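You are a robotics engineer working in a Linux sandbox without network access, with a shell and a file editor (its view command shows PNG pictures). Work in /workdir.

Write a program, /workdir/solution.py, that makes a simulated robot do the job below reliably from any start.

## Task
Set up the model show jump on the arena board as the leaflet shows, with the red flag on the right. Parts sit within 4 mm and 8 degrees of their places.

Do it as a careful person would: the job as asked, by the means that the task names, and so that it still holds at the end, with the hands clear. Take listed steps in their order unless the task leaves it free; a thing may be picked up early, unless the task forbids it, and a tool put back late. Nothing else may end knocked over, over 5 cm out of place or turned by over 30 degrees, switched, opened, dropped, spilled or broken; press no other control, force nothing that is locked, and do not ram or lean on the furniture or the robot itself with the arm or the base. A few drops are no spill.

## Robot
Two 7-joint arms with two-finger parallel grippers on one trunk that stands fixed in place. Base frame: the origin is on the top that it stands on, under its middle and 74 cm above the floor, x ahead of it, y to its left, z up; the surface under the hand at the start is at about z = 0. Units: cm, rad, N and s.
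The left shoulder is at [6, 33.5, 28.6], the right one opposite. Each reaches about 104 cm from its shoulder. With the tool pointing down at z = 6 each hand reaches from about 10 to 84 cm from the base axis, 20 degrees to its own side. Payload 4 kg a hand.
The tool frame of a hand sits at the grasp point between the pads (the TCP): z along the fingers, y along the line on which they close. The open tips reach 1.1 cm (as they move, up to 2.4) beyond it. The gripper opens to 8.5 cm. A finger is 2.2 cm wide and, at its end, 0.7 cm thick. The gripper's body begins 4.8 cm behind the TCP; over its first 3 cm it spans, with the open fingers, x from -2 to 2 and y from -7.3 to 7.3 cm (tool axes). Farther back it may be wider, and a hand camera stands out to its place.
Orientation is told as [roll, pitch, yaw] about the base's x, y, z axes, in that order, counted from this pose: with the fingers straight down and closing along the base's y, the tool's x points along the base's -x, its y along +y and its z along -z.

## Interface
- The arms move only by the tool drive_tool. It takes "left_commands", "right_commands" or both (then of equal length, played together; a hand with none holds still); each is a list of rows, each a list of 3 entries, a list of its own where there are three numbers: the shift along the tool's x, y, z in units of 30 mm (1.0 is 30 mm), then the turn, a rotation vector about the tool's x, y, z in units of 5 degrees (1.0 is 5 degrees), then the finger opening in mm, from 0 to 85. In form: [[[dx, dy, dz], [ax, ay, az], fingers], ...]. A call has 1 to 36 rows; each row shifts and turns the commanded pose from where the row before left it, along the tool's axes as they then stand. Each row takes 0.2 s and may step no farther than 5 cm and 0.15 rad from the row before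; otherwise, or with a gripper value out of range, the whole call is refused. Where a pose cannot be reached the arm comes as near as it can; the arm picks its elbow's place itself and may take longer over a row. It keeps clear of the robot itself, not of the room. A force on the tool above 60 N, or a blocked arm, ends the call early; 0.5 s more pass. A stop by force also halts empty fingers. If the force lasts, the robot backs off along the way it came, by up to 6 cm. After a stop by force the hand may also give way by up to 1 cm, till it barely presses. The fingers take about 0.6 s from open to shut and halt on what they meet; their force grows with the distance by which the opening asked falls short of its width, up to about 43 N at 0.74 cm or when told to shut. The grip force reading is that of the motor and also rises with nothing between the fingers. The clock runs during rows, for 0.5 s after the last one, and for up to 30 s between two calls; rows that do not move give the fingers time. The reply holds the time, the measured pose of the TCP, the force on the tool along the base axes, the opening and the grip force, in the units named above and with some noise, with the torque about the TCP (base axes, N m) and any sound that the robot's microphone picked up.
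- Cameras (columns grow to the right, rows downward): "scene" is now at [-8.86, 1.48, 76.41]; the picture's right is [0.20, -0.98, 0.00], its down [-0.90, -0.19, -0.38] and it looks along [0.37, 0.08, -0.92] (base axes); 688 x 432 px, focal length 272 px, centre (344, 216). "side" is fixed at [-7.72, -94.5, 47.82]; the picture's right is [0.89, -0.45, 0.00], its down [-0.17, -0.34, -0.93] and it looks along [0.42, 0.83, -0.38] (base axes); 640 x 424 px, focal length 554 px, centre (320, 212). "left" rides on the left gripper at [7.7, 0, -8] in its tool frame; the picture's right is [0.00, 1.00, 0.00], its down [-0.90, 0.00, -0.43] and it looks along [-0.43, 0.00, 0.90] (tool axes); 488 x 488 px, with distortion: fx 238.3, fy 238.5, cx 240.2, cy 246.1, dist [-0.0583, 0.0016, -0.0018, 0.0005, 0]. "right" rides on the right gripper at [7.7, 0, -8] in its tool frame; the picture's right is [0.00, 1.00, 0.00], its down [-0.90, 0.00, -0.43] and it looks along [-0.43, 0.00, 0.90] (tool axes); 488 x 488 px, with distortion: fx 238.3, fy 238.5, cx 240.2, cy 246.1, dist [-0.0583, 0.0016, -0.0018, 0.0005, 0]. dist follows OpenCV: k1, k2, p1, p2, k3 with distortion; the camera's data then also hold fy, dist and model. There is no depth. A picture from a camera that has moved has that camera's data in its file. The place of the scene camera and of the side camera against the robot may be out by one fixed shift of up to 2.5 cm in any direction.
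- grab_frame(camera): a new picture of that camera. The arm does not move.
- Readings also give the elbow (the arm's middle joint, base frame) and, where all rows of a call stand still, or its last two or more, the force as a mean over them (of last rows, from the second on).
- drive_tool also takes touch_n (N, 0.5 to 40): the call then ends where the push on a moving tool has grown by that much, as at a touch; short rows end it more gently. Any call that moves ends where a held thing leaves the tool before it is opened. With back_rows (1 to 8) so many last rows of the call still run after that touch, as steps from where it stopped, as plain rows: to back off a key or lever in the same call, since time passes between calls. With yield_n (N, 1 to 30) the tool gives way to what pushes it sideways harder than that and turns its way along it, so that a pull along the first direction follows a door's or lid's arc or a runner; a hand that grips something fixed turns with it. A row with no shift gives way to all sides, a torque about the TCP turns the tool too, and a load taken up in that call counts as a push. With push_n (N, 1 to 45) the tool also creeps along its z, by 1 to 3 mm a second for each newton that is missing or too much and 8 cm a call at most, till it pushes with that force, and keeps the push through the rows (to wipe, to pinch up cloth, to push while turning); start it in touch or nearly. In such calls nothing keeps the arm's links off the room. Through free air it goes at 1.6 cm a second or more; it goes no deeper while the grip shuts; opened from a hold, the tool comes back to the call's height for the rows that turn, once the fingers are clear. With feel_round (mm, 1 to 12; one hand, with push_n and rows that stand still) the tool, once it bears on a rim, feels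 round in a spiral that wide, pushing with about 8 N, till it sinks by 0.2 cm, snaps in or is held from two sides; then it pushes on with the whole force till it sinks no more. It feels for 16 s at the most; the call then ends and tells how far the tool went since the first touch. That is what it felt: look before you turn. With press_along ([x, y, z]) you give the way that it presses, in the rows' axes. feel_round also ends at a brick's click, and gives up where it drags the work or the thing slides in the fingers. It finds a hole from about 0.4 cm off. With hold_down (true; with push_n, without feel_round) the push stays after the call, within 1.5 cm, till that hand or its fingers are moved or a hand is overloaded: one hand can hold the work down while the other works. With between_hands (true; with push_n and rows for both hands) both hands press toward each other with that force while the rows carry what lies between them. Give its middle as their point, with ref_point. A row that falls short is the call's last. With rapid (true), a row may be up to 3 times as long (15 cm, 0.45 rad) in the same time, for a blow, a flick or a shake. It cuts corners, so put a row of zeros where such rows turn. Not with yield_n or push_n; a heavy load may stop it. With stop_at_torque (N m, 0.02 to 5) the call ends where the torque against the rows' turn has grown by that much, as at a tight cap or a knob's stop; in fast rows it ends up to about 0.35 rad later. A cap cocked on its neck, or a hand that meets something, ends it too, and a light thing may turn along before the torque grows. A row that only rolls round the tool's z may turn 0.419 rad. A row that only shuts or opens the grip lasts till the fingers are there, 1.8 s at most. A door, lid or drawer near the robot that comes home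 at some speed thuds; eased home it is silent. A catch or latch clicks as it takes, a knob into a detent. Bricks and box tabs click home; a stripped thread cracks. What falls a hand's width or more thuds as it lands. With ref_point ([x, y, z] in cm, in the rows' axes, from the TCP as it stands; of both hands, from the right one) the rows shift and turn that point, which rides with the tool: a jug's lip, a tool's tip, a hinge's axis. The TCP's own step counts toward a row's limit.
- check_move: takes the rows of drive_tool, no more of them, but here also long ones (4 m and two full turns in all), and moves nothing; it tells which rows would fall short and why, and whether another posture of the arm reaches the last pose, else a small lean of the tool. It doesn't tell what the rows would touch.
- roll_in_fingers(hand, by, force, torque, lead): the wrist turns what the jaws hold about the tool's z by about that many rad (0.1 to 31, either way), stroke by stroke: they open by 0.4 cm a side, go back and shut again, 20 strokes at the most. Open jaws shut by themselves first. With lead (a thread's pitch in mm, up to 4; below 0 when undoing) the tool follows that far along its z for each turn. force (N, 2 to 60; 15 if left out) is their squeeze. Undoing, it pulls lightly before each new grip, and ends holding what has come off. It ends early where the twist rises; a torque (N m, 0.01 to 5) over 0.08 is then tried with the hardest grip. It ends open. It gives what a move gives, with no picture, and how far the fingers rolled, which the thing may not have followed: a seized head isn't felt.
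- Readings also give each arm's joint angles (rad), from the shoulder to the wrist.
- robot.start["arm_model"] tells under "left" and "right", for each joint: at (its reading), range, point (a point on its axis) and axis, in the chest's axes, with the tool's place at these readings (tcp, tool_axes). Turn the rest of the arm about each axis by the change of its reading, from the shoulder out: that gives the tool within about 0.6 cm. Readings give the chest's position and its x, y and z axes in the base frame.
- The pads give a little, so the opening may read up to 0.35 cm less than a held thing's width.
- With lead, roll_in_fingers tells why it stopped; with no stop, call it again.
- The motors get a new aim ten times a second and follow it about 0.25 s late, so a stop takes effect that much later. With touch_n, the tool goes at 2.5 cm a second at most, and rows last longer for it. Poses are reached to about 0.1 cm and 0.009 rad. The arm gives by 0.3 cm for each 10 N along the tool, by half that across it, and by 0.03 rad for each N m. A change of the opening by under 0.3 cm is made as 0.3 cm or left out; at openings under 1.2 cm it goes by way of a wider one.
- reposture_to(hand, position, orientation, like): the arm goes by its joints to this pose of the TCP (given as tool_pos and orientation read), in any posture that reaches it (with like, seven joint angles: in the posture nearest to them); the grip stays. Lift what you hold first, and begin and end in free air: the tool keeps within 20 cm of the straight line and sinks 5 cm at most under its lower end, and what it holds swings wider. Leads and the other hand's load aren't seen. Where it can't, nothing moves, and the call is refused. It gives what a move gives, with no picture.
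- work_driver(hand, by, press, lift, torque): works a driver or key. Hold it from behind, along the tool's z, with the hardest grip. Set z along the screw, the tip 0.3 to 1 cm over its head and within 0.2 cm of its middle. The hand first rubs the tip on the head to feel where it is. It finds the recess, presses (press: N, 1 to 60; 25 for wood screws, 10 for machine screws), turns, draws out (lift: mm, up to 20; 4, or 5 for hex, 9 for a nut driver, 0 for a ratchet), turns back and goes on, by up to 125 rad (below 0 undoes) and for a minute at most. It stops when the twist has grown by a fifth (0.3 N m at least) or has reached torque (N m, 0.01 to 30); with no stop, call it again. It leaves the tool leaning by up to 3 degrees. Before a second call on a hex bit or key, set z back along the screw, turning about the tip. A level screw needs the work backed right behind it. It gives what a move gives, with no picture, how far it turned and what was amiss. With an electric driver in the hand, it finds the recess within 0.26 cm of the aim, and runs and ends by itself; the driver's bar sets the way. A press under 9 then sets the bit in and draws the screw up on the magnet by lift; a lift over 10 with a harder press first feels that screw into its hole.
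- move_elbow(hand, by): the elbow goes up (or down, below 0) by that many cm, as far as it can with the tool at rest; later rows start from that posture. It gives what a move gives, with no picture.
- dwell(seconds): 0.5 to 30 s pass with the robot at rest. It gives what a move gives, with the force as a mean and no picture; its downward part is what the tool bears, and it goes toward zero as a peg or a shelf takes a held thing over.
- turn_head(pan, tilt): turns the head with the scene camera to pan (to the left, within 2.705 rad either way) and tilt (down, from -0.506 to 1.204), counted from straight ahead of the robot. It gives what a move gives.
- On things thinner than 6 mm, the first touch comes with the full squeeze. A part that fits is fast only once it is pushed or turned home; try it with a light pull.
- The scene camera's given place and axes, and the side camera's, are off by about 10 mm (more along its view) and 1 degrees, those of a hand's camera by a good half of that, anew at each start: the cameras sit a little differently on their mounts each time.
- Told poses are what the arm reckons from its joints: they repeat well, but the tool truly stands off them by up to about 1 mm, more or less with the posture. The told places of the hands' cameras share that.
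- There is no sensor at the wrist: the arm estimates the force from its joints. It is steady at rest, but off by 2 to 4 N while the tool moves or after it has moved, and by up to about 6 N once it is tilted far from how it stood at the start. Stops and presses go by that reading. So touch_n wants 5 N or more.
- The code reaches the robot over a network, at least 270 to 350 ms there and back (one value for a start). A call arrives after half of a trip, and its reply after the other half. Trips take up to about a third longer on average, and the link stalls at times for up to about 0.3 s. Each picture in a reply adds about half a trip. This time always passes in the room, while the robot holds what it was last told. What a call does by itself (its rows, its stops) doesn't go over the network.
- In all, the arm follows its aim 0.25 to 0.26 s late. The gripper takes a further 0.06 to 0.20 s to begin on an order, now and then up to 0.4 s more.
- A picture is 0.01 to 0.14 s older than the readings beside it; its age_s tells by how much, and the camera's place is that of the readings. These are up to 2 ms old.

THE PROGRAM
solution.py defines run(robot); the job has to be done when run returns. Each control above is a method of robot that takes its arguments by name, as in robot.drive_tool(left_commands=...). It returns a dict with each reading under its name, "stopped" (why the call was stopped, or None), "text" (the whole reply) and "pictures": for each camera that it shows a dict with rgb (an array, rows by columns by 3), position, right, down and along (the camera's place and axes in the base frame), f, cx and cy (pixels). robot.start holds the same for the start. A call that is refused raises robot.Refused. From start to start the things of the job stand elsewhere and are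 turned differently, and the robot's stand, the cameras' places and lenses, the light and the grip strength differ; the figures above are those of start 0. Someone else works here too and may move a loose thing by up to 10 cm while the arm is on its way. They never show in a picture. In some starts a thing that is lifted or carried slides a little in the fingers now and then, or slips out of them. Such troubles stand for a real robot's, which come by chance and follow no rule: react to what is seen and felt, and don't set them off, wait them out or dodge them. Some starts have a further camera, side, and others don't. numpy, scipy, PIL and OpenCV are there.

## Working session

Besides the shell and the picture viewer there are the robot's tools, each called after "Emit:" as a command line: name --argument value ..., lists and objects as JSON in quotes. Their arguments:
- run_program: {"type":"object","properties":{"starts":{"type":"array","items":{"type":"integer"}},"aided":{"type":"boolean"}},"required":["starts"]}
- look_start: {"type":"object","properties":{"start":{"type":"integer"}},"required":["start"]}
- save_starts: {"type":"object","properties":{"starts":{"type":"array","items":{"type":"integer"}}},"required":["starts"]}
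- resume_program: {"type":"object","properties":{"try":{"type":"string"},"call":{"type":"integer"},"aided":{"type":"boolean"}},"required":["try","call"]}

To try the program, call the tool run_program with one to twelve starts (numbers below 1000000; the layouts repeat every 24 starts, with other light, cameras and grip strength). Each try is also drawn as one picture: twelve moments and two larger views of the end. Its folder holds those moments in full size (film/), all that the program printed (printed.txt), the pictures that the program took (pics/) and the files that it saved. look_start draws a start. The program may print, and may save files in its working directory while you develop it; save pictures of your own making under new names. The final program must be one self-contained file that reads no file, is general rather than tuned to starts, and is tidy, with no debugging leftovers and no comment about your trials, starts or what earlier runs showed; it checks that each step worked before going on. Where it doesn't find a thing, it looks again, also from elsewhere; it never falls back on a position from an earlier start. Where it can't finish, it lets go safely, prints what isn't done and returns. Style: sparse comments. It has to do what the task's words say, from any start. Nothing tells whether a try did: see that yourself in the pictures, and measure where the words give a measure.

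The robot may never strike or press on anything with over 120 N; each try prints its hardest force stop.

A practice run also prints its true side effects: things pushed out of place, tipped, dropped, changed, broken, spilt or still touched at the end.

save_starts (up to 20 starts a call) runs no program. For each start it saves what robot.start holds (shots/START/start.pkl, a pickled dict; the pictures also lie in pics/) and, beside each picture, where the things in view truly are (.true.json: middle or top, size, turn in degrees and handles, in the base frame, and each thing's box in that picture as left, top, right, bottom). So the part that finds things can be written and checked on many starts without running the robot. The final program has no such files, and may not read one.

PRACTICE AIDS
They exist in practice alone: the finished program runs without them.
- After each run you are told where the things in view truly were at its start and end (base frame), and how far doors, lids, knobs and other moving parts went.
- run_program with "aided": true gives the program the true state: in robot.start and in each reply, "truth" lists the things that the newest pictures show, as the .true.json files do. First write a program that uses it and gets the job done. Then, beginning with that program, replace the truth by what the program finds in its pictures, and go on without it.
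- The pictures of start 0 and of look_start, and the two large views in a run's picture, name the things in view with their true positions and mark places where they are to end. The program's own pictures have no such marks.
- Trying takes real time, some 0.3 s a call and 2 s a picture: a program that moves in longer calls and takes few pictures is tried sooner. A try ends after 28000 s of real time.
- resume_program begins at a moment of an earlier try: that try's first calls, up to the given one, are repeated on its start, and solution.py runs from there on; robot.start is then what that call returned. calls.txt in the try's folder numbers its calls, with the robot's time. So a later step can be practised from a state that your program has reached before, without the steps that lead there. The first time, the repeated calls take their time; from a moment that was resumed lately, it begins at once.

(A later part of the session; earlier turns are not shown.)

```bash
cd /workdir; cat src/60_motion* src/70_plan*
```

```text
# ---------------------------------------------------------------- moving an arm

SWINGS = np.array([0, 0.4, -0.4, 0.8, -0.8])
OVER_LOW_PARTS, OVER_ALL_PARTS = 8.0, 19.0


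def line(A, B, step):
    count = int(max(1, np.ceil(apart(A, B) / step), np.ceil(angle(A, B) / 0.12)))
    return [between(A, B, (i + 1) / count) for i in range(count)]


def swept(solid, poses):
    return join([solid.at(T) for T in poses])


class Space:
    """What an arm keeps clear of: the things on the bench, fixtures with their margins, and on its way a floor."""

    def __init__(self, kin, things, fixtures, floor):
        self.kin, self.things, self.fixtures, self.floor = kin, things, fixtures, floor
        self.column = fixtures + kin.base.grown(0.8)

    def arm_gap(self, q):
        """The least room that the links have at rows of joint angles, beyond what they should."""
        ends, t = self.kin.bones(q), np.linspace(0, 1, 10)[:, None]
        points = ends[:, :-1, None] * (1 - t) + ends[:, 1:, None] * t
        radii = np.broadcast_to(LINK_RADII[:, None], points.shape[:-1]).ravel()
        tools = self.kin.chain(q)[0]
        upper_arm = (points[:, 0] - tools[:, None, :3, 3]) @ tools[:, :3, :3]
        points = points.reshape(-1, 3)
        return min((self.fixtures.distance(points) - radii).min(), (self.things.distance(points) - radii).min() - 2,
                   (points[:, 2] - radii).min() - 3, HAND_BODY.distance(upper_arm.reshape(-1, 3)).min() - LINK_RADII[0] - 1)

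    def arm_fits(self, q, room, slack=0.0):
        return self.kin.room(q).min() >= room and self.arm_gap(q) >= slack

    def postures(self, poses):
        """Joint angles that reach all the poses, for each swing of the elbow that does; the best first."""
        q, room = self.kin.solve(np.tile(poses, (len(SWINGS), 1, 1)), np.repeat(SWINGS, len(poses)))
        q, room = q.reshape(len(SWINGS), -1, 7), room.reshape(len(SWINGS), -1).min(1)
        costs = 0.5 * np.abs(SWINGS) + 4 * np.maximum(0.4 - room, 0) + 5 * np.maximum(np.abs(q[:, 0, 0]) - 2.1, 0)
        for i in np.argsort(costs):
            if room[i] > 0.12 and np.ptp(q[i], axis=0).max() < 1.6 and self.arm_fits(q[i], 0.12):
                yield q[i], costs[i]

    def joint_line(self, stops, step):
        rows = []
        for a, b in zip(stops, stops[1:]):
            tools = self.kin.chain(np.linspace(a, b, 9))[0]
            count = max(max(apart(A, B) / step, angle(A, B) / 0.125) for A, B in zip(tools, tools[1:]))
            rows.append(np.linspace(a, b, 2 + int(max(8 * count, np.abs(b - a).max() / 0.14)))[1:])
        return np.vstack(rows)

    def route(self, q, start, q_goal, goal, solid, step):
        """A way up, across and down: the poses of each leg, and the joint angles across.

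        An arm that is too stretched to rise above the floor climbs on its way.
        """
        rng = np.random.default_rng(0)
        slack = min(0, solid.at(start).gap(self.column, 0), self.arm_gap(q[None])) - 0.1

        def rise(q, T, height, margin):
            lift = height - lowest(solid.at(T))
            if lift < 0.3:
                return [], q, T
            poses = line(T, shifted(T, lift * Z), step)
            rows, hands = self.kin.follow(q, poses), swept(solid, poses)
            if hands.gap(self.column, 0) >= slack and hands.gap(self.things, 1) >= margin and self.arm_fits(rows, 0.03, slack):
                return poses, rows[-1], poses[-1]

        levels = [(rise(q, start, h, -np.inf), rise(q_goal, goal, h, 0.5)) for h in np.arange(self.floor + 1, 36, 3)]
        ups, downs = ([end for end in ends if end] for ends in zip(*levels))
        ups = ups or [first(rise(q, start, h, -np.inf) for h in np.arange(self.floor, -9, -1.5))]
        levels = [level for level in levels if all(level)]
        for attempt in range(400 if downs else 0):
            if attempt < len(levels):
                (up, a, _), (down, b, _) = levels[attempt]
                stops = [a, b]
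            else:
                (up, a, _), (down, b, _) = ups[rng.integers(len(ups))], downs[rng.integers(len(downs))]
                spread = np.array([1, 0.7, 0.7, 1, 1, 1, 2]) * (0.15 + attempt / 600)
                shares = np.sort(rng.uniform(0.1, 0.9, 1 + attempt % 2))
                stops = [a] + [a + t * (b - a) + rng.normal(0, spread) for t in shares] + [b]
            rows = self.joint_line(stops, step)
            across = self.kin.chain(rows)[0]
            if across[:, 2, 2].max() > max(-0.7, start[2, 2], goal[2, 2]) + 0.1:
                continue
            hands = swept(solid, across)
            lows = hands.corners()[..., 2].reshape(len(across), -1).min(1)
            slope = lowest(solid.at((up or [start])[-1])) + 0.3 * np.linalg.norm((across - across[0])[:, :3, 3], axis=1)
            if ((lows > np.minimum(self.floor, slope)).all() and hands.gap(self.things, 2) >= 2
                    and hands.gap(self.column, 0) >= slack and self.arm_fits(rows, 0.03, slack)):
                across[-1] = down[-1] if down else goal
                return up, list(across), (down[-2::-1] + [goal]) if down else [], rows
        return None


class Arm:
    """One arm: what it was last told, what it reads and what it holds."""

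    def __init__(self, robot, name):
        start = robot.start
        self.robot, self.name = robot, name
        self.kin = Kinematics(start['arm_model'][name], pose(start['chest position'], np.array(start['chest axes']).T))
        self.read(start)
        self.aim, self.opening, self.mount = self.tool, min(self.width, 8.5), np.eye(4)
        self.load = self.hold = self.rest = None
        self.bumps = 0

    def read(self, reply):
        R = Rotation.from_euler('xyz', reply[self.name + '_orientation']).as_matrix() @ DOWN
        self.tool = pose(reply[self.name + '_tool_pos'], R)
        self.q = np.array(reply[self.name + '_joint angles'])
        self.width = reply[self.name + '_grip_width']
        self.force = np.array(reply[self.name + '_contact_force'])

    def body(self):
        return join([self.kin.base, self.kin.links(self.q), hand_solid(self.width).at(self.tool)])

    def carried(self):
        hand = hand_solid(self.width)
        return hand + self.load.kind.solid.at(self.hold) if self.load else hand

    def call(self, control, may_stop=False, **arguments):
        try:
            reply = getattr(self.robot, control)(**arguments)
        except self.robot.Refused as refusal:
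            raise Trouble(f'{control} was refused: {refusal}')
        self.read(reply)
        if reply['stopped']:
            self.aim = pose(self.tool[:3, 3], self.aim[:3, :3])
        astray = apart(self.aim, self.tool) > 0.25 or angle(self.aim, self.tool) > rad(0.8)
        self.aim = between(self.aim, self.tool, 1.0 if astray else 0.3)
        if self.load and self.width < self.opening + 0.25:
            raise Trouble(f'the {self.load.kind.name} slipped out of the fingers')
        if reply['stopped'] and not may_stop:
            self.bumps += 1
            raise (Trouble if self.bumps < 3 else Halt)(f"the {self.name} arm {reply['stopped']}")
        return bool(reply['stopped'])

    def drive(self, poses, **options):
        """Runs rows through the poses; tells whether a touch ended them."""
        for i in range(0, len(poses), 36):
            batch = poses[i:i + 36]
            steps = [inv(A) @ B for A, B in zip([self.aim] + batch, batch)]
            rows = [[(S[:3, 3] / 3).tolist(), (rotvec(S[:3, :3]) / rad(5)).tolist(), float(10 * self.opening)] for S in steps]
            self.aim = batch[-1]
            if self.call('drive_tool', bool(options), **{self.name + '_commands': rows}, **options):
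                return True
            if not options and (apart(self.tool, batch[-1]) > 1 or angle(self.tool, batch[-1]) > rad(4)):
                raise Trouble(f'the {self.name} arm fell short')
        return False

    def move(self, T, step=3.0, **options):
        return self.drive(line(self.aim, T, step), **options)

    def set_fingers(self, opening):
        self.opening = float(np.clip(opening, 0, 8.5))
        self.drive([self.aim] * 3)

    def reposture(self, T, like):
        self.aim = T
        turn = Rotation.from_matrix(T[:3, :3] @ DOWN).as_euler('xyz')
        self.call('reposture_to', hand=self.name, position=T[:3, 3].tolist(), orientation=turn.tolist(), like=like.tolist())

    def travel(self, goal, space, onward=()):
        """Goes to a pose by a clear way, arriving in a posture that can go on to the onward poses."""
        solid, step = self.carried(), 3.2 if self.load else 4.5
        for q, _ in itertools.islice(space.postures(np.array([goal, *onward])), 2):
            way = space.route(self.q, self.aim, q[0], goal, solid, step)
            if way:
                break
        else:
            raise Blocked(f'no clear way for the {self.name} arm')
        up, across, down, rows = way
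        poses = up + up[-1:] + across + (across[-1:] if down else []) + down
        ahead = [T for A, B in zip([goal, *onward], onward) for T in line(A, B, 3)]
        tracked = self.kin.follow(self.q, poses + ahead)
        slack = min(0, space.arm_gap(self.q[None])) - 0.1
        room = min(0.1, self.kin.room(self.q[None])[0] - 0.03)
        if abs(tracked[-1, 2]) < 1.1 and space.arm_fits(tracked, room, slack):
            self.drive(poses)
            return
        self.drive(up)
        for i in list(range(5, len(rows) - 2, 6)) + [len(rows) - 1]:
            self.reposture(across[i], rows[i])
        self.drive(down)


# ---------------------------------------------------------------- choosing a grasp

TILTS = rad([0, 12, -12, 24, -24, 37, -37, 45, -45, 53, -53])
BACK_OFF, TIP_CLEARANCE, DIRECT_LIMIT = 8.5, 0.25, 5.0


def backed_off(T, by=BACK_OFF):
    return T @ pose(-by * Z)


def grasps(kind, T):
    """Ways to take a thing that lies at T."""
    for g in kind.grips:
        across = T[:3, :3] @ g.across
        if abs(across[2]) > 0.4:
            continue
        for flip, tilt, back in itertools.product((1, -1), TILTS, (0, 0.35, 0.7)):
            y = flip * across
            z = spin(y * tilt) @ unit(y * y[2] - Z)
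            tip = place(T, g.at) + (g.depth - back) * z
            tip[2] = max(tip[2], TIP_CLEARANCE + 1.1 * abs(np.sin(tilt)) + (g.width / 2 + 1.4) * abs(y[2]))
            if (tip - place(T, g.at)) @ z > -0.15:
                tool = pose(tip - tip_reach(g.width) * z, np.column_stack([np.cross(y, z), y, z]))
                yield SimpleNamespace(tool=tool, hold=inv(tool) @ T, width=g.width,
                                      cost=g.cost + 3 * abs(tilt) + 2 * back)


def stretch(kin, T):
    """The cost of reaching far; infinite where the wrist would be too near or too far."""
    wrist = np.linalg.norm(T[:3, 3] - kin.lengths[2] * T[:3, 2] - kin.shoulder)
    return 0.06 * max(wrist - 55, 0) if 24.6 < wrist < 71 else np.inf


def hand_gap(space, poses, opening, width):
    """The room that the hand has along these poses, open, and at the first of them also shut."""
    fingers = swept(finger_solid(opening), poses) + finger_solid(width).at(poses[0])
    body = swept(HAND_BODY, poses)
    if lowest(fingers) < TIP_CLEARANCE - 0.05 or lowest(body) < 1 or (fingers + body).gap(space.column, 0) < 0:
        return -1.0
    return min(fingers.gap(space.things, 1), body.gap(space.things, 1.5) - 0.5)


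def lift_poses(tool):
    """A thing leaves its seat straight up, then goes back the way the hand came."""
    return [shifted(tool, 2 * Z), shifted(backed_off(tool, 4), 2 * Z)]


def clears_own(kind, grasp, opening):
    """Whether the open hand slides on and off the thing without touching it."""
    hand = swept(hand_solid(opening), [pose(-by * Z) for by in (0, 1, 2, 3.5, 5)]) + finger_solid(grasp.width + 0.3)
    return hand.gap(kind.solid.at(grasp.hold), 0.1) >= 0.1


def taking(space, kind, grasp):
    """The cost of taking a thing by a grasp and how wide to open for it, or None."""
    poses = [backed_off(grasp.tool, by) for by in (0, 1.5, 3.5, 6, BACK_OFF)]
    if swept(kind.solid.at(grasp.hold), lift_poses(grasp.tool)).gap(space.column, 0) < -0.6:
        return None
    for spare, extra in ((1.5, 0), (0.8, 1)):
        opening = grasp.width + spare
        gap = hand_gap(space, poses, opening, grasp.width) if clears_own(kind, grasp, opening) else -1.0
        if gap > 0.15 and hand_solid(opening).at(poses[-1]).gap(space.things, 1) >= 1:
            for _, cost in space.postures(np.array([poses[-1], poses[0], *lift_poses(grasp.tool), shifted(poses[-1], 8 * Z)])):
                return cost + extra + 2 * max(0.6 - gap, 0), opening
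            return None


def within_grasp(spaces, kind, T):
    return any(stretch(space.kin, g.tool) < np.inf and taking(space, kind, g) for g in grasps(kind, T) for space in spaces)


def drags(spaces, kind, T, levels):
    """Ways to draw a thing to where it can be gripped: the space's number, the pose with the tips on it, and the shift."""
    def clear(space, path):
        return (hand_gap(space, path, 0, 0) > 0.15 and stretch(space.kin, path[0]) < np.inf
                and any(True for _ in space.postures(np.array(path))))

    solid, touches = kind.solid.at(T), []
    top = solid.cast(solid.c[0] + 30 * Z, -Z[None])[1][0]
    for lean, yaw, i in itertools.product(rad([0, 25, -25, 45, -45]), rad(np.arange(0, 360, 30)), range(len(spaces))):
        R = spin(Z * yaw) @ spin(Y * lean) @ DOWN
        tool = pose(top - R @ [-1.1 * np.sign(R[2, 0]) * bool(lean), 0, tip_reach(0)], R)
        path = [backed_off(tool, by) for by in (0.3, 2, 4, 6, BACK_OFF)]
        if swept(hand_solid(0), path).gap(solid, 0) >= 0 and clear(spaces[i], path):
            touches.append((i, tool))
    around = spaces[0].things + spaces[0].fixtures
    lifted = shifted(T, 0.4 * Z)
    least = min(kind.solid.at(lifted).gap(around, 0.3), 0.3) - 0.15
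    for length, yaw in itertools.product((3, 6, 9, 13) if touches else (), rad(np.arange(0, 360, 22.5))):
        shift = length * spin(Z * yaw) @ X
        if set(levels(top + shift)) <= set(levels(top)) and swept(kind.solid, line(lifted, shifted(lifted, shift), 1)).gap(around, 1) >= least:
            ways = (way for way in touches if clear(spaces[way[0]], line(way[1], shifted(way[1], shift), 1.5)
                                                    + [backed_off(shifted(way[1], shift), by) for by in (3, 6, BACK_OFF)]))
            way = first(ways)
            if way and within_grasp(spaces, kind, shifted(T, shift + 0.1 * Z)):
                yield *way, shift


def hidden(kind, tool, hold, things):
    """The share of a held thing that others hide from the hand's camera."""
    return things.hides(place(tool, CAMERA_AT), place(tool @ hold, kind.shape.points[::3])).mean()


def setting(space, kind, grasp, goal, hover):
    """The cost of setting a thing down at a goal; the grasp tells its hold and the fingers' width."""
    tool = goal @ inv(grasp.hold)
    down = [shifted(tool, by * Z) for by in (0, 1.2, 2.5, 4.5, 7, hover + 2)]
    away = [backed_off(tool, by) for by in (1.5, 3.5, 6, BACK_OFF)]
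    gap = hand_gap(space, down + away, grasp.width + 0.8, grasp.width)
    if gap > 0.12 and swept(kind.solid.at(grasp.hold), down).gap(space.column, 0) > -0.6:
        for _, cost in space.postures(np.array([down[-1], tool, away[-1], shifted(tool, 15 * Z), shifted(away[-1], 7 * Z)])):
            return cost + 2 * max(0.25 - gap, 0) + 2 * max(hidden(kind, shifted(tool, 0.5 * Z), grasp.hold, space.things) - 0.3, 0)
    return np.inf


def best_plan(arms, things, goals, space_for, reluctance, limit=np.inf):
    """The cheapest way to bring one of the things to one of the goals with one arm."""
    options = []
    for thing, arm in itertools.product(things, arms):
        for grasp in grasps(thing.kind, thing.T):
            taken_at = grasp.cost + stretch(arm.kin, grasp.tool) + reluctance(arm, grasp.tool, thing)
            for goal, S in itertools.product(goals if taken_at < limit else [], thing.kind.alike):
                tool = goal.T @ S @ inv(grasp.hold)
                cost = taken_at + goal.cost + stretch(arm.kin, tool) + 0.01 * apart(tool, grasp.tool)
                if tool[2, 2] < -0.55 and cost < limit:
                    options.append((cost + reluctance(arm, tool), arm, thing, grasp, goal, S))
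    best, taken = None, {}
    for cost, arm, thing, grasp, goal, S in sorted(options, key=lambda option: option[0]):
        if cost >= limit:
            break
        space = space_for(arm, thing)
        if id(grasp) not in taken:
            taken[id(grasp)] = taking(space, thing.kind, grasp)
        if not taken[id(grasp)]:
            continue
        cost += taken[id(grasp)][0]
        cost += setting(space, thing.kind, grasp, goal.T @ S, goal.hover) if cost < limit else 0
        cost += goal.onward() if cost < limit and goal.onward else 0
        if cost < limit:
            limit = cost
            best = SimpleNamespace(arm=arm, thing=thing, grasp=grasp, goal=goal, turn=S, cost=cost, opening=taken[id(grasp)][1])
    return best
```

```bash
cd /workdir; cat src/20_arm* src/30_fit*
```

```text
# ---------------------------------------------------------------- the robot's shape and reach

def tip_reach(opening):
    """How far the finger tips stand beyond the TCP at an opening."""
    return np.sqrt(5.715 ** 2 - (opening / 2 - 0.59) ** 2) - 3.30


def finger_solid(opening):
    tip, inner, boxes = tip_reach(opening), opening / 2, []
    for s in (1, -1):
        boxes += [box(2.2, (s * inner, s * (inner + 0.7)), (tip - 3.75, tip)),
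                  box(2.0, (s * (inner + 0.6), s * (inner + 1.35)), (tip - 4.2, tip - 0.4)),
                  box(2.9, (s * (inner + 0.05), s * (inner + 3.0)), (tip - 5.6, tip - 3.9)),
                  beam((0, s * (inner + 2.5), tip - 4.5),
                       (0, s * (5.5 + 0.13 * opening), -6.8 - 0.2 * opening), 3.2, 1.6),
                  beam((0, s * (inner + 0.7), tip - 5.2), (0, s * 1.3, -8.6), 3.9, 1.3)]
    return join(boxes)


PALM = box(4.0, 5.0, (-6.5, -4.8)) + box(4.2, 11.0, (-9.6, -6.3))
HAND_BODY = join([PALM, drum(3.8, (-22.0, -8.8)), box((-5.7, -3.0), 3.4, (-11.9, -8.1)),
                  box((3.5, 6.8), 1.8, (-12.7, -10.0)), box((6.3, 10.0), 3.0, (-11.7, -7.9)),
                  box((3.0, 8.3), 9.6, (-16.8, -14.3))])
TRUNK = join([drum(5.1, (0, 5.5)), drum(3.8, (5.5, 9.5)), box((-7, 7.6), 5.2, (9.0, 11.7)),
              drum(3.8, (9.0, 13.0), x=-8.0), beam((0, 0, 11), (-16.2, 0, 78), 3.4, 4.4)])
LINK_RADII = np.array([5.2, 5.0, 4.1])
CAMERA_AT, CAMERA_ALONG = np.array([7.7, 0, -8]), np.array([-0.433, 0, 0.901])


def hand_solid(opening):
    return finger_solid(opening) + HAND_BODY


def turns(axis, angles):
    return Rotation.from_rotvec(np.outer(angles, axis)).as_matrix()


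class Kinematics:
    """One arm's joints, from the model that the robot gives."""

    def __init__(self, model, chest):
        self.at, self.range = np.array(model['at']), np.array(model['range'])
        self.points = place(chest, model['point'])
        self.axes = unit(np.array(model['axis']) @ chest[:3, :3].T)
        axes = Rotation.from_matrix(np.array(model['tool_axes']).T).as_matrix()
        self.tool = chest @ pose(model['tcp'], axes)
        tool, points, axes = (a[0] for a in self.chain(np.zeros((1, 7))))
        self.signs = np.sign(axes[np.arange(7), [2, 1, 2, 1, 2, 1, 2]])
        self.shoulder = np.append(points[0, :2], points[1, 2])
        self.lengths = np.diff(np.append(points[[1, 3, 5], 2], tool[2, 3]))
        self.upright = tool[:3, :3]
        self.base = drum(4.9, (0, 34.0), *self.shoulder[:2])

    def chain(self, q):
        """Tool poses, joint points and joint axes for rows of joint angles."""
        R, p = np.tile(np.eye(3), (len(q), 1, 1)), np.zeros((len(q), 3))
        points, axes = [], []
        for i in range(7):
            points.append(R @ self.points[i] + p)
            axes.append(R @ self.axes[i])
            R = R @ turns(self.axes[i], q[:, i] - self.at[i])
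            p = points[i] - R @ self.points[i]
        T = np.tile(np.eye(4), (len(q), 1, 1))
        T[:, :3, :3], T[:, :3, 3] = R @ self.tool[:3, :3], R @ self.tool[:3, 3] + p
        return T, np.stack(points, 1), np.stack(axes, 1)

    def solve(self, T, swing):
        """Elbow-up joint angles for tool poses, the third joint at swing; and the room to the limits."""
        T = np.reshape(T, (-1, 4, 4))
        swing = np.broadcast_to(swing, len(T)) * self.signs[2]
        upper, fore, hand = self.lengths
        w = T[:, :3, 3] - hand * T[:, :3, 2] - self.shoulder
        bend = np.arccos(np.clip(((w * w).sum(1) - upper ** 2 - fore ** 2) / (2 * upper * fore), -0.95, 0.999))
        vx, vy = fore * np.sin(bend) * np.cos(swing), fore * np.sin(bend) * np.sin(swing)
        out = np.sqrt(np.maximum(w[:, 0] ** 2 + w[:, 1] ** 2 - vy ** 2, 1.0))
        pitch = np.arctan2(out, w[:, 2]) - np.arctan2(vx, upper + fore * np.cos(bend))
        yaw = np.arctan2(w[:, 1], w[:, 0]) - np.arctan2(vy, out)
        R = turns(Z, yaw) @ turns(Y, pitch) @ turns(Z, swing) @ turns(Y, bend)
        W = R.transpose(0, 2, 1) @ T[:, :3, :3] @ self.upright.T
        q = self.signs * np.column_stack([yaw, pitch, swing, bend, np.arctan2(W[:, 1, 2], W[:, 0, 2]),
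                                          np.arccos(np.clip(W[:, 2, 2], -1, 1)),
                                          np.arctan2(W[:, 2, 1], -W[:, 2, 0])])
        for _ in range(6):
            q, miss = self.approach(q, T, [0, 1, 3, 4, 5, 6])
        q = (q + np.pi) % (2 * np.pi) - np.pi
        return q, np.where(miss < 0.1, self.room(q), -1.0)

    def approach(self, q, T, free):
        """One step of the free joints toward the poses, by the least motion; and the miss before it."""
        now, points, axes = self.chain(q)
        miss = np.hstack([T[:, :3, 3] - now[:, :3, 3], 30 * rotvec(T[:, :3, :3] @ now[:, :3, :3].transpose(0, 2, 1))])
        J = np.concatenate([np.cross(axes, now[:, None, :3, 3] - points), 30 * axes], 2)[:, free]
        step = np.zeros_like(q)
        step[:, free] = np.linalg.solve(J @ J.transpose(0, 2, 1) + 0.1 * np.eye(len(free)), J @ miss[..., None])[..., 0]
        return q + np.clip(step, -0.3, 0.3), np.linalg.norm(miss, axis=1)

    def follow(self, q, poses):
        """The joint angles with which the arm tracks a row of poses."""
        rows = [q[None]]
        for T in poses:
            q = rows[-1]
            for _ in range(3):
                q, _ = self.approach(q, T[None], list(range(7)))
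            rows.append(q)
        return np.vstack(rows)[1:]

    def room(self, q):
        room = np.minimum(q - self.range[:, 0], self.range[:, 1] - q)
        room[:, 3] = np.minimum(2.5 * (self.range[3, 1] - q[:, 3]), q[:, 3] - 0.25)
        return room.min(1)

    def bones(self, q):
        """For rows of joint angles: the shoulder, the elbow, the wrist and the hand's flange."""
        tool, points, _ = self.chain(q)
        return np.concatenate([points[:, [1, 3, 5]], (tool[:, :3, 3] - 21 * tool[:, :3, 2])[:, None]], 1)

    def links(self, q):
        ends = self.bones(q[None])[0]
        return join([rod(a, b, radius) for a, b, radius in zip(ends, ends[1:], LINK_RADII)])


# ---------------------------------------------------------------- pictures and edge fitting

def nudge(x):
    return pose(x[:3], spin(x[3:6]))


class View:
    """A picture with its camera: told is the pose as given, T the pose as calibrated."""

    def __init__(self, picture, mount=np.eye(4)):
        axes = np.column_stack([picture[key] for key in ('right', 'down', 'along')])
        self.told = pose(picture['position'], Rotation.from_matrix(axes).as_matrix())
        self.T = self.told @ mount
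        self.f = np.array([picture['f'], picture.get('fy', picture['f'])], float)
        self.centre = np.array([picture['cx'], picture['cy']], float)
        self.dist = np.array(picture.get('dist', np.zeros(5)), float)
        self.rgb = np.ascontiguousarray(picture['rgb'][..., :3], dtype=np.float32)
        self.size = np.array(self.rgb.shape[1::-1])
        self.tone = cv2.GaussianBlur(self.rgb, (0, 0), 0.6)
        self.robot = None

    @property
    def eye(self):
        return self.T[:3, 3]

    def pixels(self, p):
        """Pixels of points given in the camera's frame."""
        k1, k2, p1, p2, k3 = self.dist
        depth = np.maximum(p[..., 2], 0.1 * np.hypot(p[..., 0], p[..., 1]) + 1e-3)
        x, y = p[..., 0] / depth, p[..., 1] / depth
        r = np.minimum(x * x + y * y, 3.0)
        scale = 1 + r * (k1 + r * (k2 + r * k3))
        return np.stack([x * scale + 2 * p1 * x * y + p2 * (r + 2 * x * x),
                         y * scale + p1 * (r + 2 * y * y) + 2 * p2 * x * y], -1) * self.f + self.centre

    def project(self, points):
        return self.pixels(place(inv(self.T), points))

    def inside(self, uv, border=2):
        return ((uv > border) & (uv < self.size - 1 - border)).all(-1)

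    def rays(self, uv):
        K = np.array([[self.f[0], 0, self.centre[0]], [0, self.f[1], self.centre[1]], [0, 0, 1]])
        xy = cv2.undistortPoints(np.reshape(uv, (-1, 1, 2)).astype(float), K, self.dist)[:, 0]
        return np.column_stack([xy, np.ones(len(xy))]) @ self.T[:3, :3].T

    def on_level(self, uv, z):
        """Where the sight lines of pixels meet the level z."""
        way = self.rays(uv)
        return self.eye + way * (z - self.eye[2]) / np.minimum(way[:, 2:], -1e-3)

    def sample(self, image, uv):
        uv = np.asarray(uv, np.float32)
        grid = uv.reshape(len(uv), -1, 2)
        out = cv2.remap(image, grid[..., 0], grid[..., 1], cv2.INTER_LINEAR, borderMode=cv2.BORDER_REPLICATE)
        return out.reshape(uv.shape[:-1] + image.shape[2:])

    def contrast(self):
        """The tone's slope at each pixel, as the entries xx, xy and yy of a tensor whose trace nears 1 on edges."""
        dx, dy = (cv2.Sobel(self.tone, cv2.CV_32F, *order) / 8 for order in ((1, 0), (0, 1)))
        J = np.dstack([(a * b).sum(2) for a, b in ((dx, dx), (dx, dy), (dy, dy))])
        return J / (J[..., :1] + J[..., 2:] + 0.3 * (self.tone.mean(2, keepdims=True) + 15))


def outline(x, y, z):
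    """The four sides of a level rectangle."""
    c = box(x, y, (z, z)).corners()[0, [0, 2, 6, 4]]
    return np.stack([c, np.roll(c, -1, 0)], 1)


def box_lines(solid):
    pairs = [(i, i + k) for i in range(8) for k in (1, 2, 4) if not i & k]
    return solid.corners()[:, pairs].reshape(-1, 2, 3)


class Shape:
    """What a thing looks like: its solid, points on its creases and paint lines, and round rods."""

    def __init__(self, solid, step, creased=None, lines=(), rods=()):
        self.solid, self.step, self.rods = solid, step, rods
        p, t = self.spread(box_lines(solid if creased is None else creased))
        side = unit(np.cross(t, np.where(np.abs(t[:, 2:]) > 0.9, X, Z)))
        other = np.cross(t, side)
        filled = sum(solid.holds(p + 0.02 * (a * side + b * other)).astype(int)
                     for a in (1, -1) for b in (1, -1))
        p, t = p[filled % 2 == 1], t[filled % 2 == 1]
        if len(lines):
            p, t = (np.vstack(both) for both in zip((p, t), self.spread(np.array(lines, float))))
        self.points, self.tangents = p, t

    def spread(self, lines):
        p, t = [np.zeros((0, 3))], [np.zeros((0, 3))]
        for a, b in lines:
            length = np.linalg.norm(b - a)
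            n = max(1, int(length / self.step))
            p.append(a + np.outer((np.arange(n) + 1) / (n + 1), b - a))
            t.append(np.tile((b - a) / length, (n, 1)))
        return np.vstack(p), np.vstack(t)

    def edges(self, eye):
        """Edge points and their directions that show from an eye in the thing's own frame."""
        lines = []
        for a, b, radius in self.rods:
            a, b = np.array(a, float), np.array(b, float)
            side = radius * unit(np.cross(b - a, eye - a))
            lines += [(a + side, b + side), (a - side, b - side)]
        p, t = self.spread(lines)
        p, t = np.vstack([self.points, p]), np.vstack([self.tangents, t])
        shows = ~self.solid.hides(eye, p)
        return p[shows], t[shows]


class Edges:
    """Points on edges with their directions, on a solid that may hide them."""

    def __init__(self, solid, points, tangents):
        self.solid, self.points, self.tangents = solid, points, tangents

    def edges(self, eye):
        shows = ~self.solid.hides(eye, self.points)
        return self.points[shows], self.tangents[shows]


def thinned(shares):
    """An even choice of entries, each with its share."""
    return np.arange(len(shares)) * 0.618 % 1 < shares


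def shown_edges(view, shape, M, blocks):
    """Edge points of a shape at M in the camera's frame, with their pixels and normals."""
    p, t = shape.edges(inv(M)[:3, 3])
    seen = place(M, p)
    uv = view.pixels(seen)
    along = view.pixels(place(M, p + 0.05 * t)) - uv
    keep = view.inside(uv, 4) & (seen[:, 2] > 2)
    keep &= np.linalg.norm(along, axis=1) * seen[:, 2] > 0.01 * view.f[0]
    if blocks is not None and keep.any():
        keep[keep] = ~blocks.hides(np.zeros(3), seen[keep])
    return p[keep], uv[keep], unit(along[keep])[:, ::-1] * [1, -1]


def edges_across(view, uv, normal, reach):
    """How far along each pixel's normal the picture's edge lies, within about reach pixels, and its strength."""
    if not len(uv):
        return np.zeros(0), np.zeros(0)
    along = normal[:, ::-1] * [1, -1]
    steps = np.arange(-2 * np.ceil(reach) - 4, 2 * np.ceil(reach) + 5) / 2
    line = uv[:, None] + steps[:, None] * normal[:, None]
    profile = sum(view.sample(view.tone, line + k * along[:, None]) for k in (-1.2, 0, 1.2)) / 3
    slope = np.linalg.norm(profile[:, 2:] - profile[:, :-2], axis=2)
    slope *= 10 / np.sqrt(profile.mean((1, 2)) + 15)[:, None]
    before, here, after, steps = slope[:, :-2], slope[:, 1:-1], slope[:, 2:], steps[2:-2]
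    merit = np.sqrt(here) * ((here >= before) & (here > after)) * np.exp(-(steps / reach) ** 2)
    rows, best = np.arange(len(uv)), merit.argmax(1)
    a, b, c = before[rows, best], here[rows, best], after[rows, best]
    off = steps[best] + np.clip(0.25 * (a - c) / np.minimum(a - 2 * b + c, -1e-6), -0.5, 0.5)
    return off, np.where(merit[rows, best] > 0, b, 0)


def match_edges(view, shape, M, blocks, reach):
    """The picture's edge across each of a shape's edge points; weak or crowded ones weigh less."""
    p, uv, normal = shown_edges(view, shape, M, blocks)
    off, strength = edges_across(view, uv, normal, reach)
    weight = np.clip((strength - 4) / 14, 0, 1)
    if reach < 3:
        d = uv[None] - uv[:, None]
        across, along = (np.abs((d * way[:, None]).sum(2)) for way in (normal, normal[:, ::-1] * [1, -1]))
        crowd = (along < 4) & (across > 0.3) & (across < 2.8) & (np.abs(normal @ normal.T) > 0.9)
        weight = weight * np.where(crowd.any(1) & isinstance(shape, Shape), 0.15, 1)
    return SimpleNamespace(p=p, uv=uv + off[:, None] * normal, normal=normal, weight=weight, off=off, strength=strength)


def sweep(view, shape, T, blocks, pivot, shifts, axis, most):
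    """T after the shift and the turn, in a pivot's frame, that lay most of a shape's edges on the picture's."""
    points, _, normal = shown_edges(view, shape, inv(view.T) @ T, blocks.at(inv(view.T)))
    if not len(points):
        return T
    points, contrast = place(inv(pivot) @ T, points), view.contrast()
    products = np.column_stack([normal[:, 0] ** 2, 2 * normal.prod(1), normal[:, 1] ** 2])
    step = 0.12 / max(np.linalg.norm(np.cross(points, axis), axis=1).max(), 3)
    options = []
    for turn in step * np.arange(-int(most / step), int(most / step) + 1):
        uv = view.pixels(place(inv(view.T) @ pivot, shifts[:, None] + points @ spin(axis * turn).T).astype('f'))
        far = np.linalg.norm(shifts, axis=1) + 5 * abs(turn)
        merits = (view.sample(contrast, uv) * products).sum(2).mean(1) - 0.03 * far - 0.04 * np.minimum(far / 0.3, 1)
        options.append((merits.max(), pose(shifts[merits.argmax()], spin(axis * turn))))
    return pivot @ max(options, key=lambda option: option[0])[1] @ inv(pivot) @ T


def fit_edges(sights, poses, sigma, reaches):
    """Fits parameters x, with spread sigma about 0, so that the shapes' edges meet the pictures'.

    Each sight is (view, shape, blocking solid or None); poses(x) gives each one's pose in its camera.
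    """
    sigma = np.asarray(sigma, float)
    sights = [(v, s, None if b is None else b.at(inv(v.T))) for v, s, b in sights]
    x, H = np.zeros(len(sigma)), np.eye(len(sigma))
    for reach in reaches:
        found = [match_edges(v, s, M, b, reach) for (v, s, b), M in zip(sights, poses(x * sigma))]
        weight = np.concatenate([m.weight for m in found])

        def miss(x):
            return np.concatenate([((v.pixels(place(M, m.p)) - m.uv) * m.normal).sum(1)
                                   for (v, _, _), M, m in zip(sights, poses(x * sigma), found)])

        r = miss(x)
        J = np.column_stack([(miss(x + 1e-4 * e) - r) / 1e-4 for e in np.eye(len(x))])
        step = np.zeros(len(x))
        for _ in range(5):
            w = weight / (1 + ((r + J @ step) / (0.3 * reach)) ** 2) ** 2 / max(1, reach / 2)
            H = J.T @ (w[:, None] * J) + np.eye(len(x))
            step = -np.linalg.solve(H, J.T @ (w * r) + x)
        x += step
    hits = [(np.abs(m.off) < 0.9) * np.clip((m.strength - 4) / 6, 0, 1) for m in found]
    return SimpleNamespace(x=x * sigma, spread=np.sqrt(np.diag(np.linalg.inv(H))) * sigma, found=found,
                           count=[len(h) for h in hits], score=[h.sum() / max(len(h), 8) for h in hits])
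```

```bash
cd /workdir; cat s2.py; cat snaplib.py; cat rp.py; cat src/dev_hook.py; ls -la v/s2.pkl
```

```text
"""replays every carry with variants of see_load; errors against the truth"""
from snaplib import *
from multiprocessing import Pool
ANY=0.12*np.array(list(itertools.product(range(-10,11),[0],range(-6,17))))
def variant(view,arm,things,base,m1,m2):
    shapes,blocks=[arm.load.likeness,arm.load.kind.shape],gripper(arm)+things
    best=fit_hold(view,arm,base,shapes,blocks); jump=False
    start=arm.tool@shifted(base,(best[0]-base)[1,3]*Y)
    down=unit(-arm.tool[2,:3]*[1,0,1])
    for slides,turn,margin in ((np.outer(np.arange(-0.8,2.5,0.06),down),0,m1),(ANY,0.35,m2)):
        if margin is None: continue
        T=sweep(view,shapes[0],start,blocks,arm.tool@pads_of(arm),slides,Y,turn)
        slid=fit_hold(view,arm,inv(arm.tool)@T,shapes,blocks)
        if slid[1]>best[1]+margin: best,jump=slid,True
    return best[0],best[1],jump
VAR={'old':(False,None,0.05),'grav':(False,0.05,0.17),'anch':(True,0.05,0.17),'anch8':(True,0.08,0.22)}
def do(d):
    out=[]
    start,sn=load_snaps(d)
    for i,s in enumerate(sn):
        if s['cam']=='scene' or 'study' not in s['where'][-1:]: continue
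        a=s['cam']; seq=[]
        for j in range(i+1,len(sn)):
            if sn[j]['cam']!=a or not sn[j]['arms'][a]['load'] or sn[j]['where'][-1]=='study': break
            seq.append(j)
        if not seq: continue
        kind=KINDS[sn[seq[0]]['arms'][a]['load']]
        def true_mid(s):
            tool=s['arms'][a]['tool']; c=[place(inv(tool),t['centre']) for k,T,t in truth_of(s) if k is kind]
            c=min(c,key=np.linalg.norm) if c else None
            return c if c is not None and np.linalg.norm(c)<kind.radius+4 else np.full(3,np.nan)
        h0=sn[seq[0]]['arms'][a]['hold']; t0=true_mid(s)
        job,arm,v=restore(start,s); w=job.world
        mine=[t for t in w.loose if t.kind is kind and np.linalg.norm(t.middle-place(arm.tool@h0,kind.middle))<2]
        others=w.things(mine); like=kind.shape
        if hidden(kind,arm.tool,h0,others)<=0.45: like=likeness(v,kind,arm.tool@h0,gripper(arm)+others)
        state={k:[h0,h0] for k in VAR}; rows={k:[] for k in VAR}
        for j in seq[:9]:
            job,arm,v=restore(start,sn[j]); arm.load.likeness=like; things=job.world.things(); t=true_mid(sn[j])
            for k,(anch,m1,m2) in VAR.items():
                arm.hold=state[k][0]
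                h,fit,jump=variant(v,arm,things,state[k][anch],m1,m2)
                if fit>0.42 and hidden(kind,arm.tool,arm.hold,things)<0.7:
                    state[k][0]=h
                    if jump: state[k][1]=h
                h=state[k][0]; e=place(h,kind.middle)-place(h0,kind.middle)-(t-t0)
                rows[k].append((e[0],e[2],np.degrees(rotvec(h[:3,:3]@h0[:3,:3].T))[1],fit,jump,(t-t0)[0],(t-t0)[2]))
        out.append((d[5:],i,kind.name,{k:np.array(r,float) for k,r in rows.items()}))
    return out
if __name__=='__main__':
    ds=sorted(glob.glob('runs/02[1348]_*')+glob.glob('runs/030_*'))
    with Pool(2) as p: res=[x for r in p.map(do,ds,1) for x in r]
    pickle.dump(res,open('v/s2.pkl','wb'))
from truthlib import *
KINDS={k.name:k for k in KIT}
def run_dir(r): return sorted(glob.glob('/workdir/runs/%03d_*'%r))[0] if isinstance(r,int) else r
def load_snaps(r):
    out=[]; f=open(run_dir(r)+'/snaps.pkl','rb'); start=pickle.load(f)
    while True:
        try: out.append(pickle.load(f))
        except Exception: break
    return start,out
class Stub:
    class Refused(Exception): pass
    def __init__(s,start,sn): s.start=start; s.sn=sn
    def grab_frame(s,camera):
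        pic=dict(s.sn['pic']); pic['rgb']=cv2.imdecode(pic['rgb'],-1); return {'pictures':{camera:pic}}
def restore(start,sn,mounts=None):
    job=Job(Stub(start,sn)); w=job.world
    w.board,w.house,w.leaflet,w.unseen=sn['board'],sn['house'],sn['leaflet'],sn['unseen']; w.stands=[Solid(*s) for s in sn['stands']]
    w.loose=[Thing(KINDS[k],T,e) for k,T,e,d in sn['loose']]
    for t,l in zip(w.loose,sn['loose']): t.doubt=l[3]
    for s in w.slots: s.filled=s.name in sn['filled']
    w.fallen={KINDS[k] for k in sn['fallen']}; job.scene_mount=(mounts or sn)['scene_mount']; job.margin=sn['margin']
    for a in job.arms:
        d=sn['arms'][a.name]
        for k in ('tool','aim','q','width','opening','mount','hold'): setattr(a,k,d[k])
        if mounts: a.mount=mounts['arms'][a.name]['mount']
        a.load=d['load'] and Thing(KINDS[d['load']],np.eye(4),0)
        if w.house is not None: job.choose_rest(a)
        if sn['busy']==a.name: job.busy=a
    arm=None if sn['cam']=='scene' else job.arms[sn['cam']=='right']
    return job,arm,job.look(arm)
def truth_of(sn):
    return [(kind_of(t['name']),true_pose(t),t) for t in sn['truth'] or [] if kind_of(t['name']) and 'centre' in t]
def maps_im(v):
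    pal=np.array([(0,0,255),(0,200,0),(255,0,0),(255,255,255),(0,0,0),(90,160,190),(60,120,170)],float)
    c=v.colours[...,:7]; im=(c@pal)/np.maximum(c.sum(2,keepdims=True),1)
    im[~v.clear]=im[~v.clear]*0.5+np.array([100,0,100])*0.5
    return im.astype(np.uint8)
def rgb_im(v): return v.rgb[...,::-1].astype(np.uint8).copy()
def fitsize(im,w,h):
    k=min(w/im.shape[1],h/im.shape[0]); r=cv2.resize(im,None,fx=k,fy=k,interpolation=cv2.INTER_AREA if k<1 else cv2.INTER_CUBIC)[:h,:w]
    o=np.zeros((h,w,3),np.uint8); o[:r.shape[0],:r.shape[1]]=r; return o
def draw(im,v,items,col=(255,255,0)):
    for k,T in items:
        for u in shown_edges(v,k.shape,inv(v.T)@T,None)[1]: im[int(round(u[1])),int(round(u[0]))]=col
    return im
"""replay of in-hand perception from an unlogged run, with mounts from a logged run of the same start"""
from snaplib import *
import os
def pics_of(d):
    fs=[f for f in glob.glob('/workdir/runs/%s/pics/*.png'%d) if not os.path.basename(f).startswith('000')]
    return sorted(fs,key=lambda f:int(os.path.basename(f).split('_')[0]))
CAM=None
def raw_view(f,mount):
    j=json.load(open(f[:-3]+'json')); j['rgb']=cv2.imread(f)[...,::-1]; return View(j,mount)
def cam_in_tool(sn):
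    for s in sn:
        if s['cam']!='scene':
            p=dict(s['pic']); p['rgb']=np.zeros((4,4,3)); return inv(s['arms'][s['cam']]['tool'])@View(p).told
def sequence(d,ref,look,grip,rest,width,filled):
    start,sn=load_snaps('/workdir/runs/'+ref); C=cam_in_tool(sn); fs=pics_of(d)
    job,_,_=restore(start,sn[-1]); w=job.world; w.loose=[]
    for i,s in enumerate(w.slots): s.filled=i<filled
    arm=job.arms['right' in fs[look]]
    def get(i,wd):
        v=raw_view(fs[i],arm.mount); arm.tool=v.told@inv(C); arm.width=wd; v.tool=arm.tool; v.slop=0
        v.robot=(finger_solid(wd).grown(0.2)+PALM).at(arm.tool); return v
    v=get(look,5.8); w.prepare(v,[])
    found=spot_parts(v,[CUP],w.levels,lambda p:np.ones(p.shape[:-1],bool),v.robot,set())
    kind,T,lead=min(found,key=lambda f:np.linalg.norm(v.project(f[1][:3,3])-(240,220)))
    T=w.grounded(kind,T,v.eye)
    v=get(grip,width); hold=inv(arm.tool)@T; hold=shifted(hold,-place(hold,CUP.middle)[1]*Y)
    return job,arm,get,v,hold
def tell(h,h0): return '%s %s'%((place(h,CUP.middle)-place(h0,CUP.middle)).round(2),np.degrees(rotvec(h[:3,:3]@h0[:3,:3].T)).round(1))
if __name__=='__main__':
    ims=[]
    for d,ref,look,grip,rest,fl in [('029_start1021','030_start1021',78,79,[80,81,82],7),('029_start1021','030_start1021',103,104,[105,106,107],7),('029_start1014','030_start1014',70,71,[72,74,76,77,78,79,81],7)]:
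        job,arm,get,v,hold0=sequence(d,ref,look,grip,rest,4.28,fl); others=job.world.things()
        hold,fit=fit_hold(v,arm,hold0,[CUP.shape],gripper(arm)+others); print(d,grip,'grip fit %.2f'%fit,tell(hold,hold0))
        arm.load=Thing(CUP,np.eye(4),0); arm.hold=hold; arm.load.likeness=likeness(v,CUP,arm.tool@hold,gripper(arm)+others)
        def show(v,h): return overlay(v,[(arm.load.likeness,arm.tool@h,(0,255,0))],centre=np.array([240,315.]),half=65,size=380,gamma=0.55,flip=False)
        ims.append(show(v,hold))
        for i in rest:
            v=get(i,4.28); still=fit_hold(v,arm,arm.hold,[arm.load.likeness,CUP.shape],gripper(arm)+others)
            h,fit=see_load(v,arm,others); print('  ',i,'fit %.2f'%fit,tell(h,hold),' still %.2f'%still[1],tell(still[0],hold))
            if fit>0.42: arm.hold=h
            ims.append(show(v,h))
    sheet(ims,4)


# ---- development only: records every picture with the program's state, and logs the calls
import pickle, sys, time, traceback
np.set_printoptions(precision=3, suppress=True, linewidth=200)
LOG, SNAP = open('log.txt', 'w'), open('snaps.pkl', 'wb')
STATE = SimpleNamespace(job=None, clock=0.0, calls=0, pics=0, reply=None)
MAX_CLOCK = 2600
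def note(*a):
    print('%d/%.0fs' % (STATE.calls, STATE.clock), *a, file=LOG, flush=True)
def brief(T):
    return '%s y%.1f t%.1f' % (T[:3, 3].round(2), np.degrees(heading(T)), np.degrees(np.arccos(min(1, abs(T[2, 2])))))
def snapshot(job):
    w = job.world
    return dict(board=w.board, house=w.house, leaflet=w.leaflet, stands=[(s.c, s.R, s.h) for s in w.stands], unseen=w.unseen,
                loose=[(t.kind.name, t.T, t.error, t.doubt) for t in w.loose], leads=[t.lead for t in w.loose], rough=[t.rough for t in w.loose], filled=[s.name for s in w.slots if s.filled],
                fallen=[k.name for k in w.fallen], scene_mount=job.scene_mount, margin=job.margin, busy=job.busy and job.busy.name,
                arms={a.name: dict(tool=a.tool, aim=a.aim, q=a.q, width=a.width, opening=a.opening, mount=a.mount, hold=a.hold,
                                   load=a.load and a.load.kind.name) for a in job.arms})
class Recorder:
    def __init__(s, robot):
        s.robot, s.start, s.Refused = robot, robot.start, robot.Refused
    def __getattr__(s, name):
        def call(**kw):
            try:
                r = getattr(s.robot, name)(**kw)
            except s.Refused as e:
                note(name, 'REFUSED', e); raise
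            if r.get('clock', 0) > MAX_CLOCK: raise SystemExit('dev cap')
            STATE.calls += 1; STATE.clock = r.get('clock', STATE.clock)
            where = [f.name for f in traceback.extract_stack()[-9:-1] if f.name not in ('call', 'drive', 'look', 'wrapped', 'run', 'build', 'plain_run')]
            if name == 'grab_frame':
                pic = dict(r['pictures'][kw['camera']]); pic['rgb'] = cv2.imencode('.png', pic['rgb'])[1]
                pickle.dump(dict(snapshot(STATE.job), where=where, cam=kw['camera'], pic=pic, truth=r.get('truth'), call=STATE.calls), SNAP); SNAP.flush()
                note('PIC', STATE.pics, kw['camera'], '>'.join(where[-3:])); STATE.pics += 1
            elif name != 'turn_head':
                h = kw.get('hand') or ('left' if 'left_commands' in kw else 'right')
                T = pose(r[h + '_tool_pos'], Rotation.from_euler('xyz', r[h + '_orientation']).as_matrix() @ DOWN)
                a = STATE.job.arms[h == 'right']
                extra = r['text'] if 'feel_round' in kw or (r['stopped'] and 'as much as was asked' not in r['stopped']) or 'short' in r['text'] or 'sound' in r['text'] else ''
                note('   ', name[:5], h[0], '>'.join(where[-2:]), len(kw.get(h + '_commands', [])), brief(T), 'err', (T - a.aim)[:3, 3].round(2), '%.2f' % np.degrees(angle(T, a.aim)),
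                     'w', r[h + '_grip_width'], 'F', r[h + '_contact_force'], 'q', np.round(r[h + '_joint angles'], 1), 'TOUCH' if r['stopped'] else '', ' | '.join(l for l in extra.split('\n') if not l.startswith(('left_', 'right_', 'chest', 'head', 'clock')))[:700])
            return r
        return call
def logged(owner, name, tell):
    f = owner[name] if isinstance(owner, dict) else getattr(owner, name)
    def wrapped(*a, **k):
        t = time.process_time(); r = f(*a, **k)
        note(name, tell(r, *a), '(%.1fs)' % (time.process_time() - t)); return r
    owner.__setitem__(name, wrapped) if isinstance(owner, dict) else setattr(owner, name, wrapped)
logged(Job, 'drag_clear', lambda r, j, t: (r, t.kind.name, brief(t.T)))
logged(Job, 'choose', lambda p, *a: p and (p.thing.kind.name, brief(p.thing.T), p.arm.name, 'w', p.grasp.width, brief(p.grasp.tool), getattr(p.goal, 'name', 'STAGE'), 'cost %.1f' % p.cost))
logged(World, 'observe', lambda r, w, v: ('lack', [k.name for k in w.lacking()], [(t.kind.name, brief(t.T), float(round(t.error, 2)), 'DOUBT' if t.doubt else float(round(t.lead, 2))) for t in w.loose if t.view is v or t.doubt]))
logged(World, 'see_board', lambda T, *a: None if T is None else brief(T))
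logged(World, 'see_slot', lambda r, w, v, b, s: (s.name, r))
logged(Job, 'standing_off', lambda r, *a: 'above %.2f beside %.2f' % r)
logged(Job, 'sight_slot', lambda T, j, p: (brief(T), 'off', (place(p.arm.tool @ p.arm.hold, (0, 0, 0)) - place(T @ p.arm.hold, (0, 0, 0))).round(2).tolist()))
logged(globals(), 'see_load', lambda r, v, arm, *a: ('score %.2f' % r[1], 'moved', (r[0] - arm.hold)[:3, 3].round(2).tolist(), np.degrees(rotvec(r[0][:3, :3] @ arm.hold[:3, :3].T)).round(1).tolist()))
logged(globals(), 'fit_mount', lambda r, *a: (r[0][:3, 3], np.degrees(rotvec(r[0][:3, :3])), brief(r[1])))
logged(globals(), 'find_board', lambda T, *a: None if T is None else brief(T))
logged(globals(), 'triangulate', lambda r, views, k, *a: (k.name, brief(r[0]), 'up %.2f' % r[0][2, 2], np.round(r[1].astype(float), 2).tolist(), 'lead %.2f' % r[2]))
logged(globals(), 'likeness', lambda r, *a: len(r.points))
plain_fit_hold = fit_hold
def fit_hold(view, arm, hold, shapes, blocks):
    r = plain_fit_hold(view, arm, hold, shapes, blocks)
    if len(shapes) == 1: note('grip fit %.2f' % r[1], 'moved', (r[0] - hold)[:3, 3].round(2), np.degrees(rotvec(r[0][:3, :3] @ hold[:3, :3].T)).round(1))
    return r
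plain_init, plain_run, plain_print = Job.__init__, run, print
def init(self, robot):
    STATE.job = self; plain_init(self, robot)
Job.__init__ = init
def print(*a, **k):
    if not k: plain_print('%d/%.0fs' % (STATE.calls, STATE.clock), *a, file=LOG, flush=True)
    plain_print(*a, **k)
def run(robot):
    t = time.time()
    pickle.dump({k: v for k, v in robot.start.items() if k != 'pictures'}, SNAP)
    plain_run(Recorder(robot))
    print('sim %.0f s, real %.0f s, %d pictures' % (STATE.clock, time.time() - t, STATE.pics))ls: cannot access 'v/s2.pkl': No such file or directory
```

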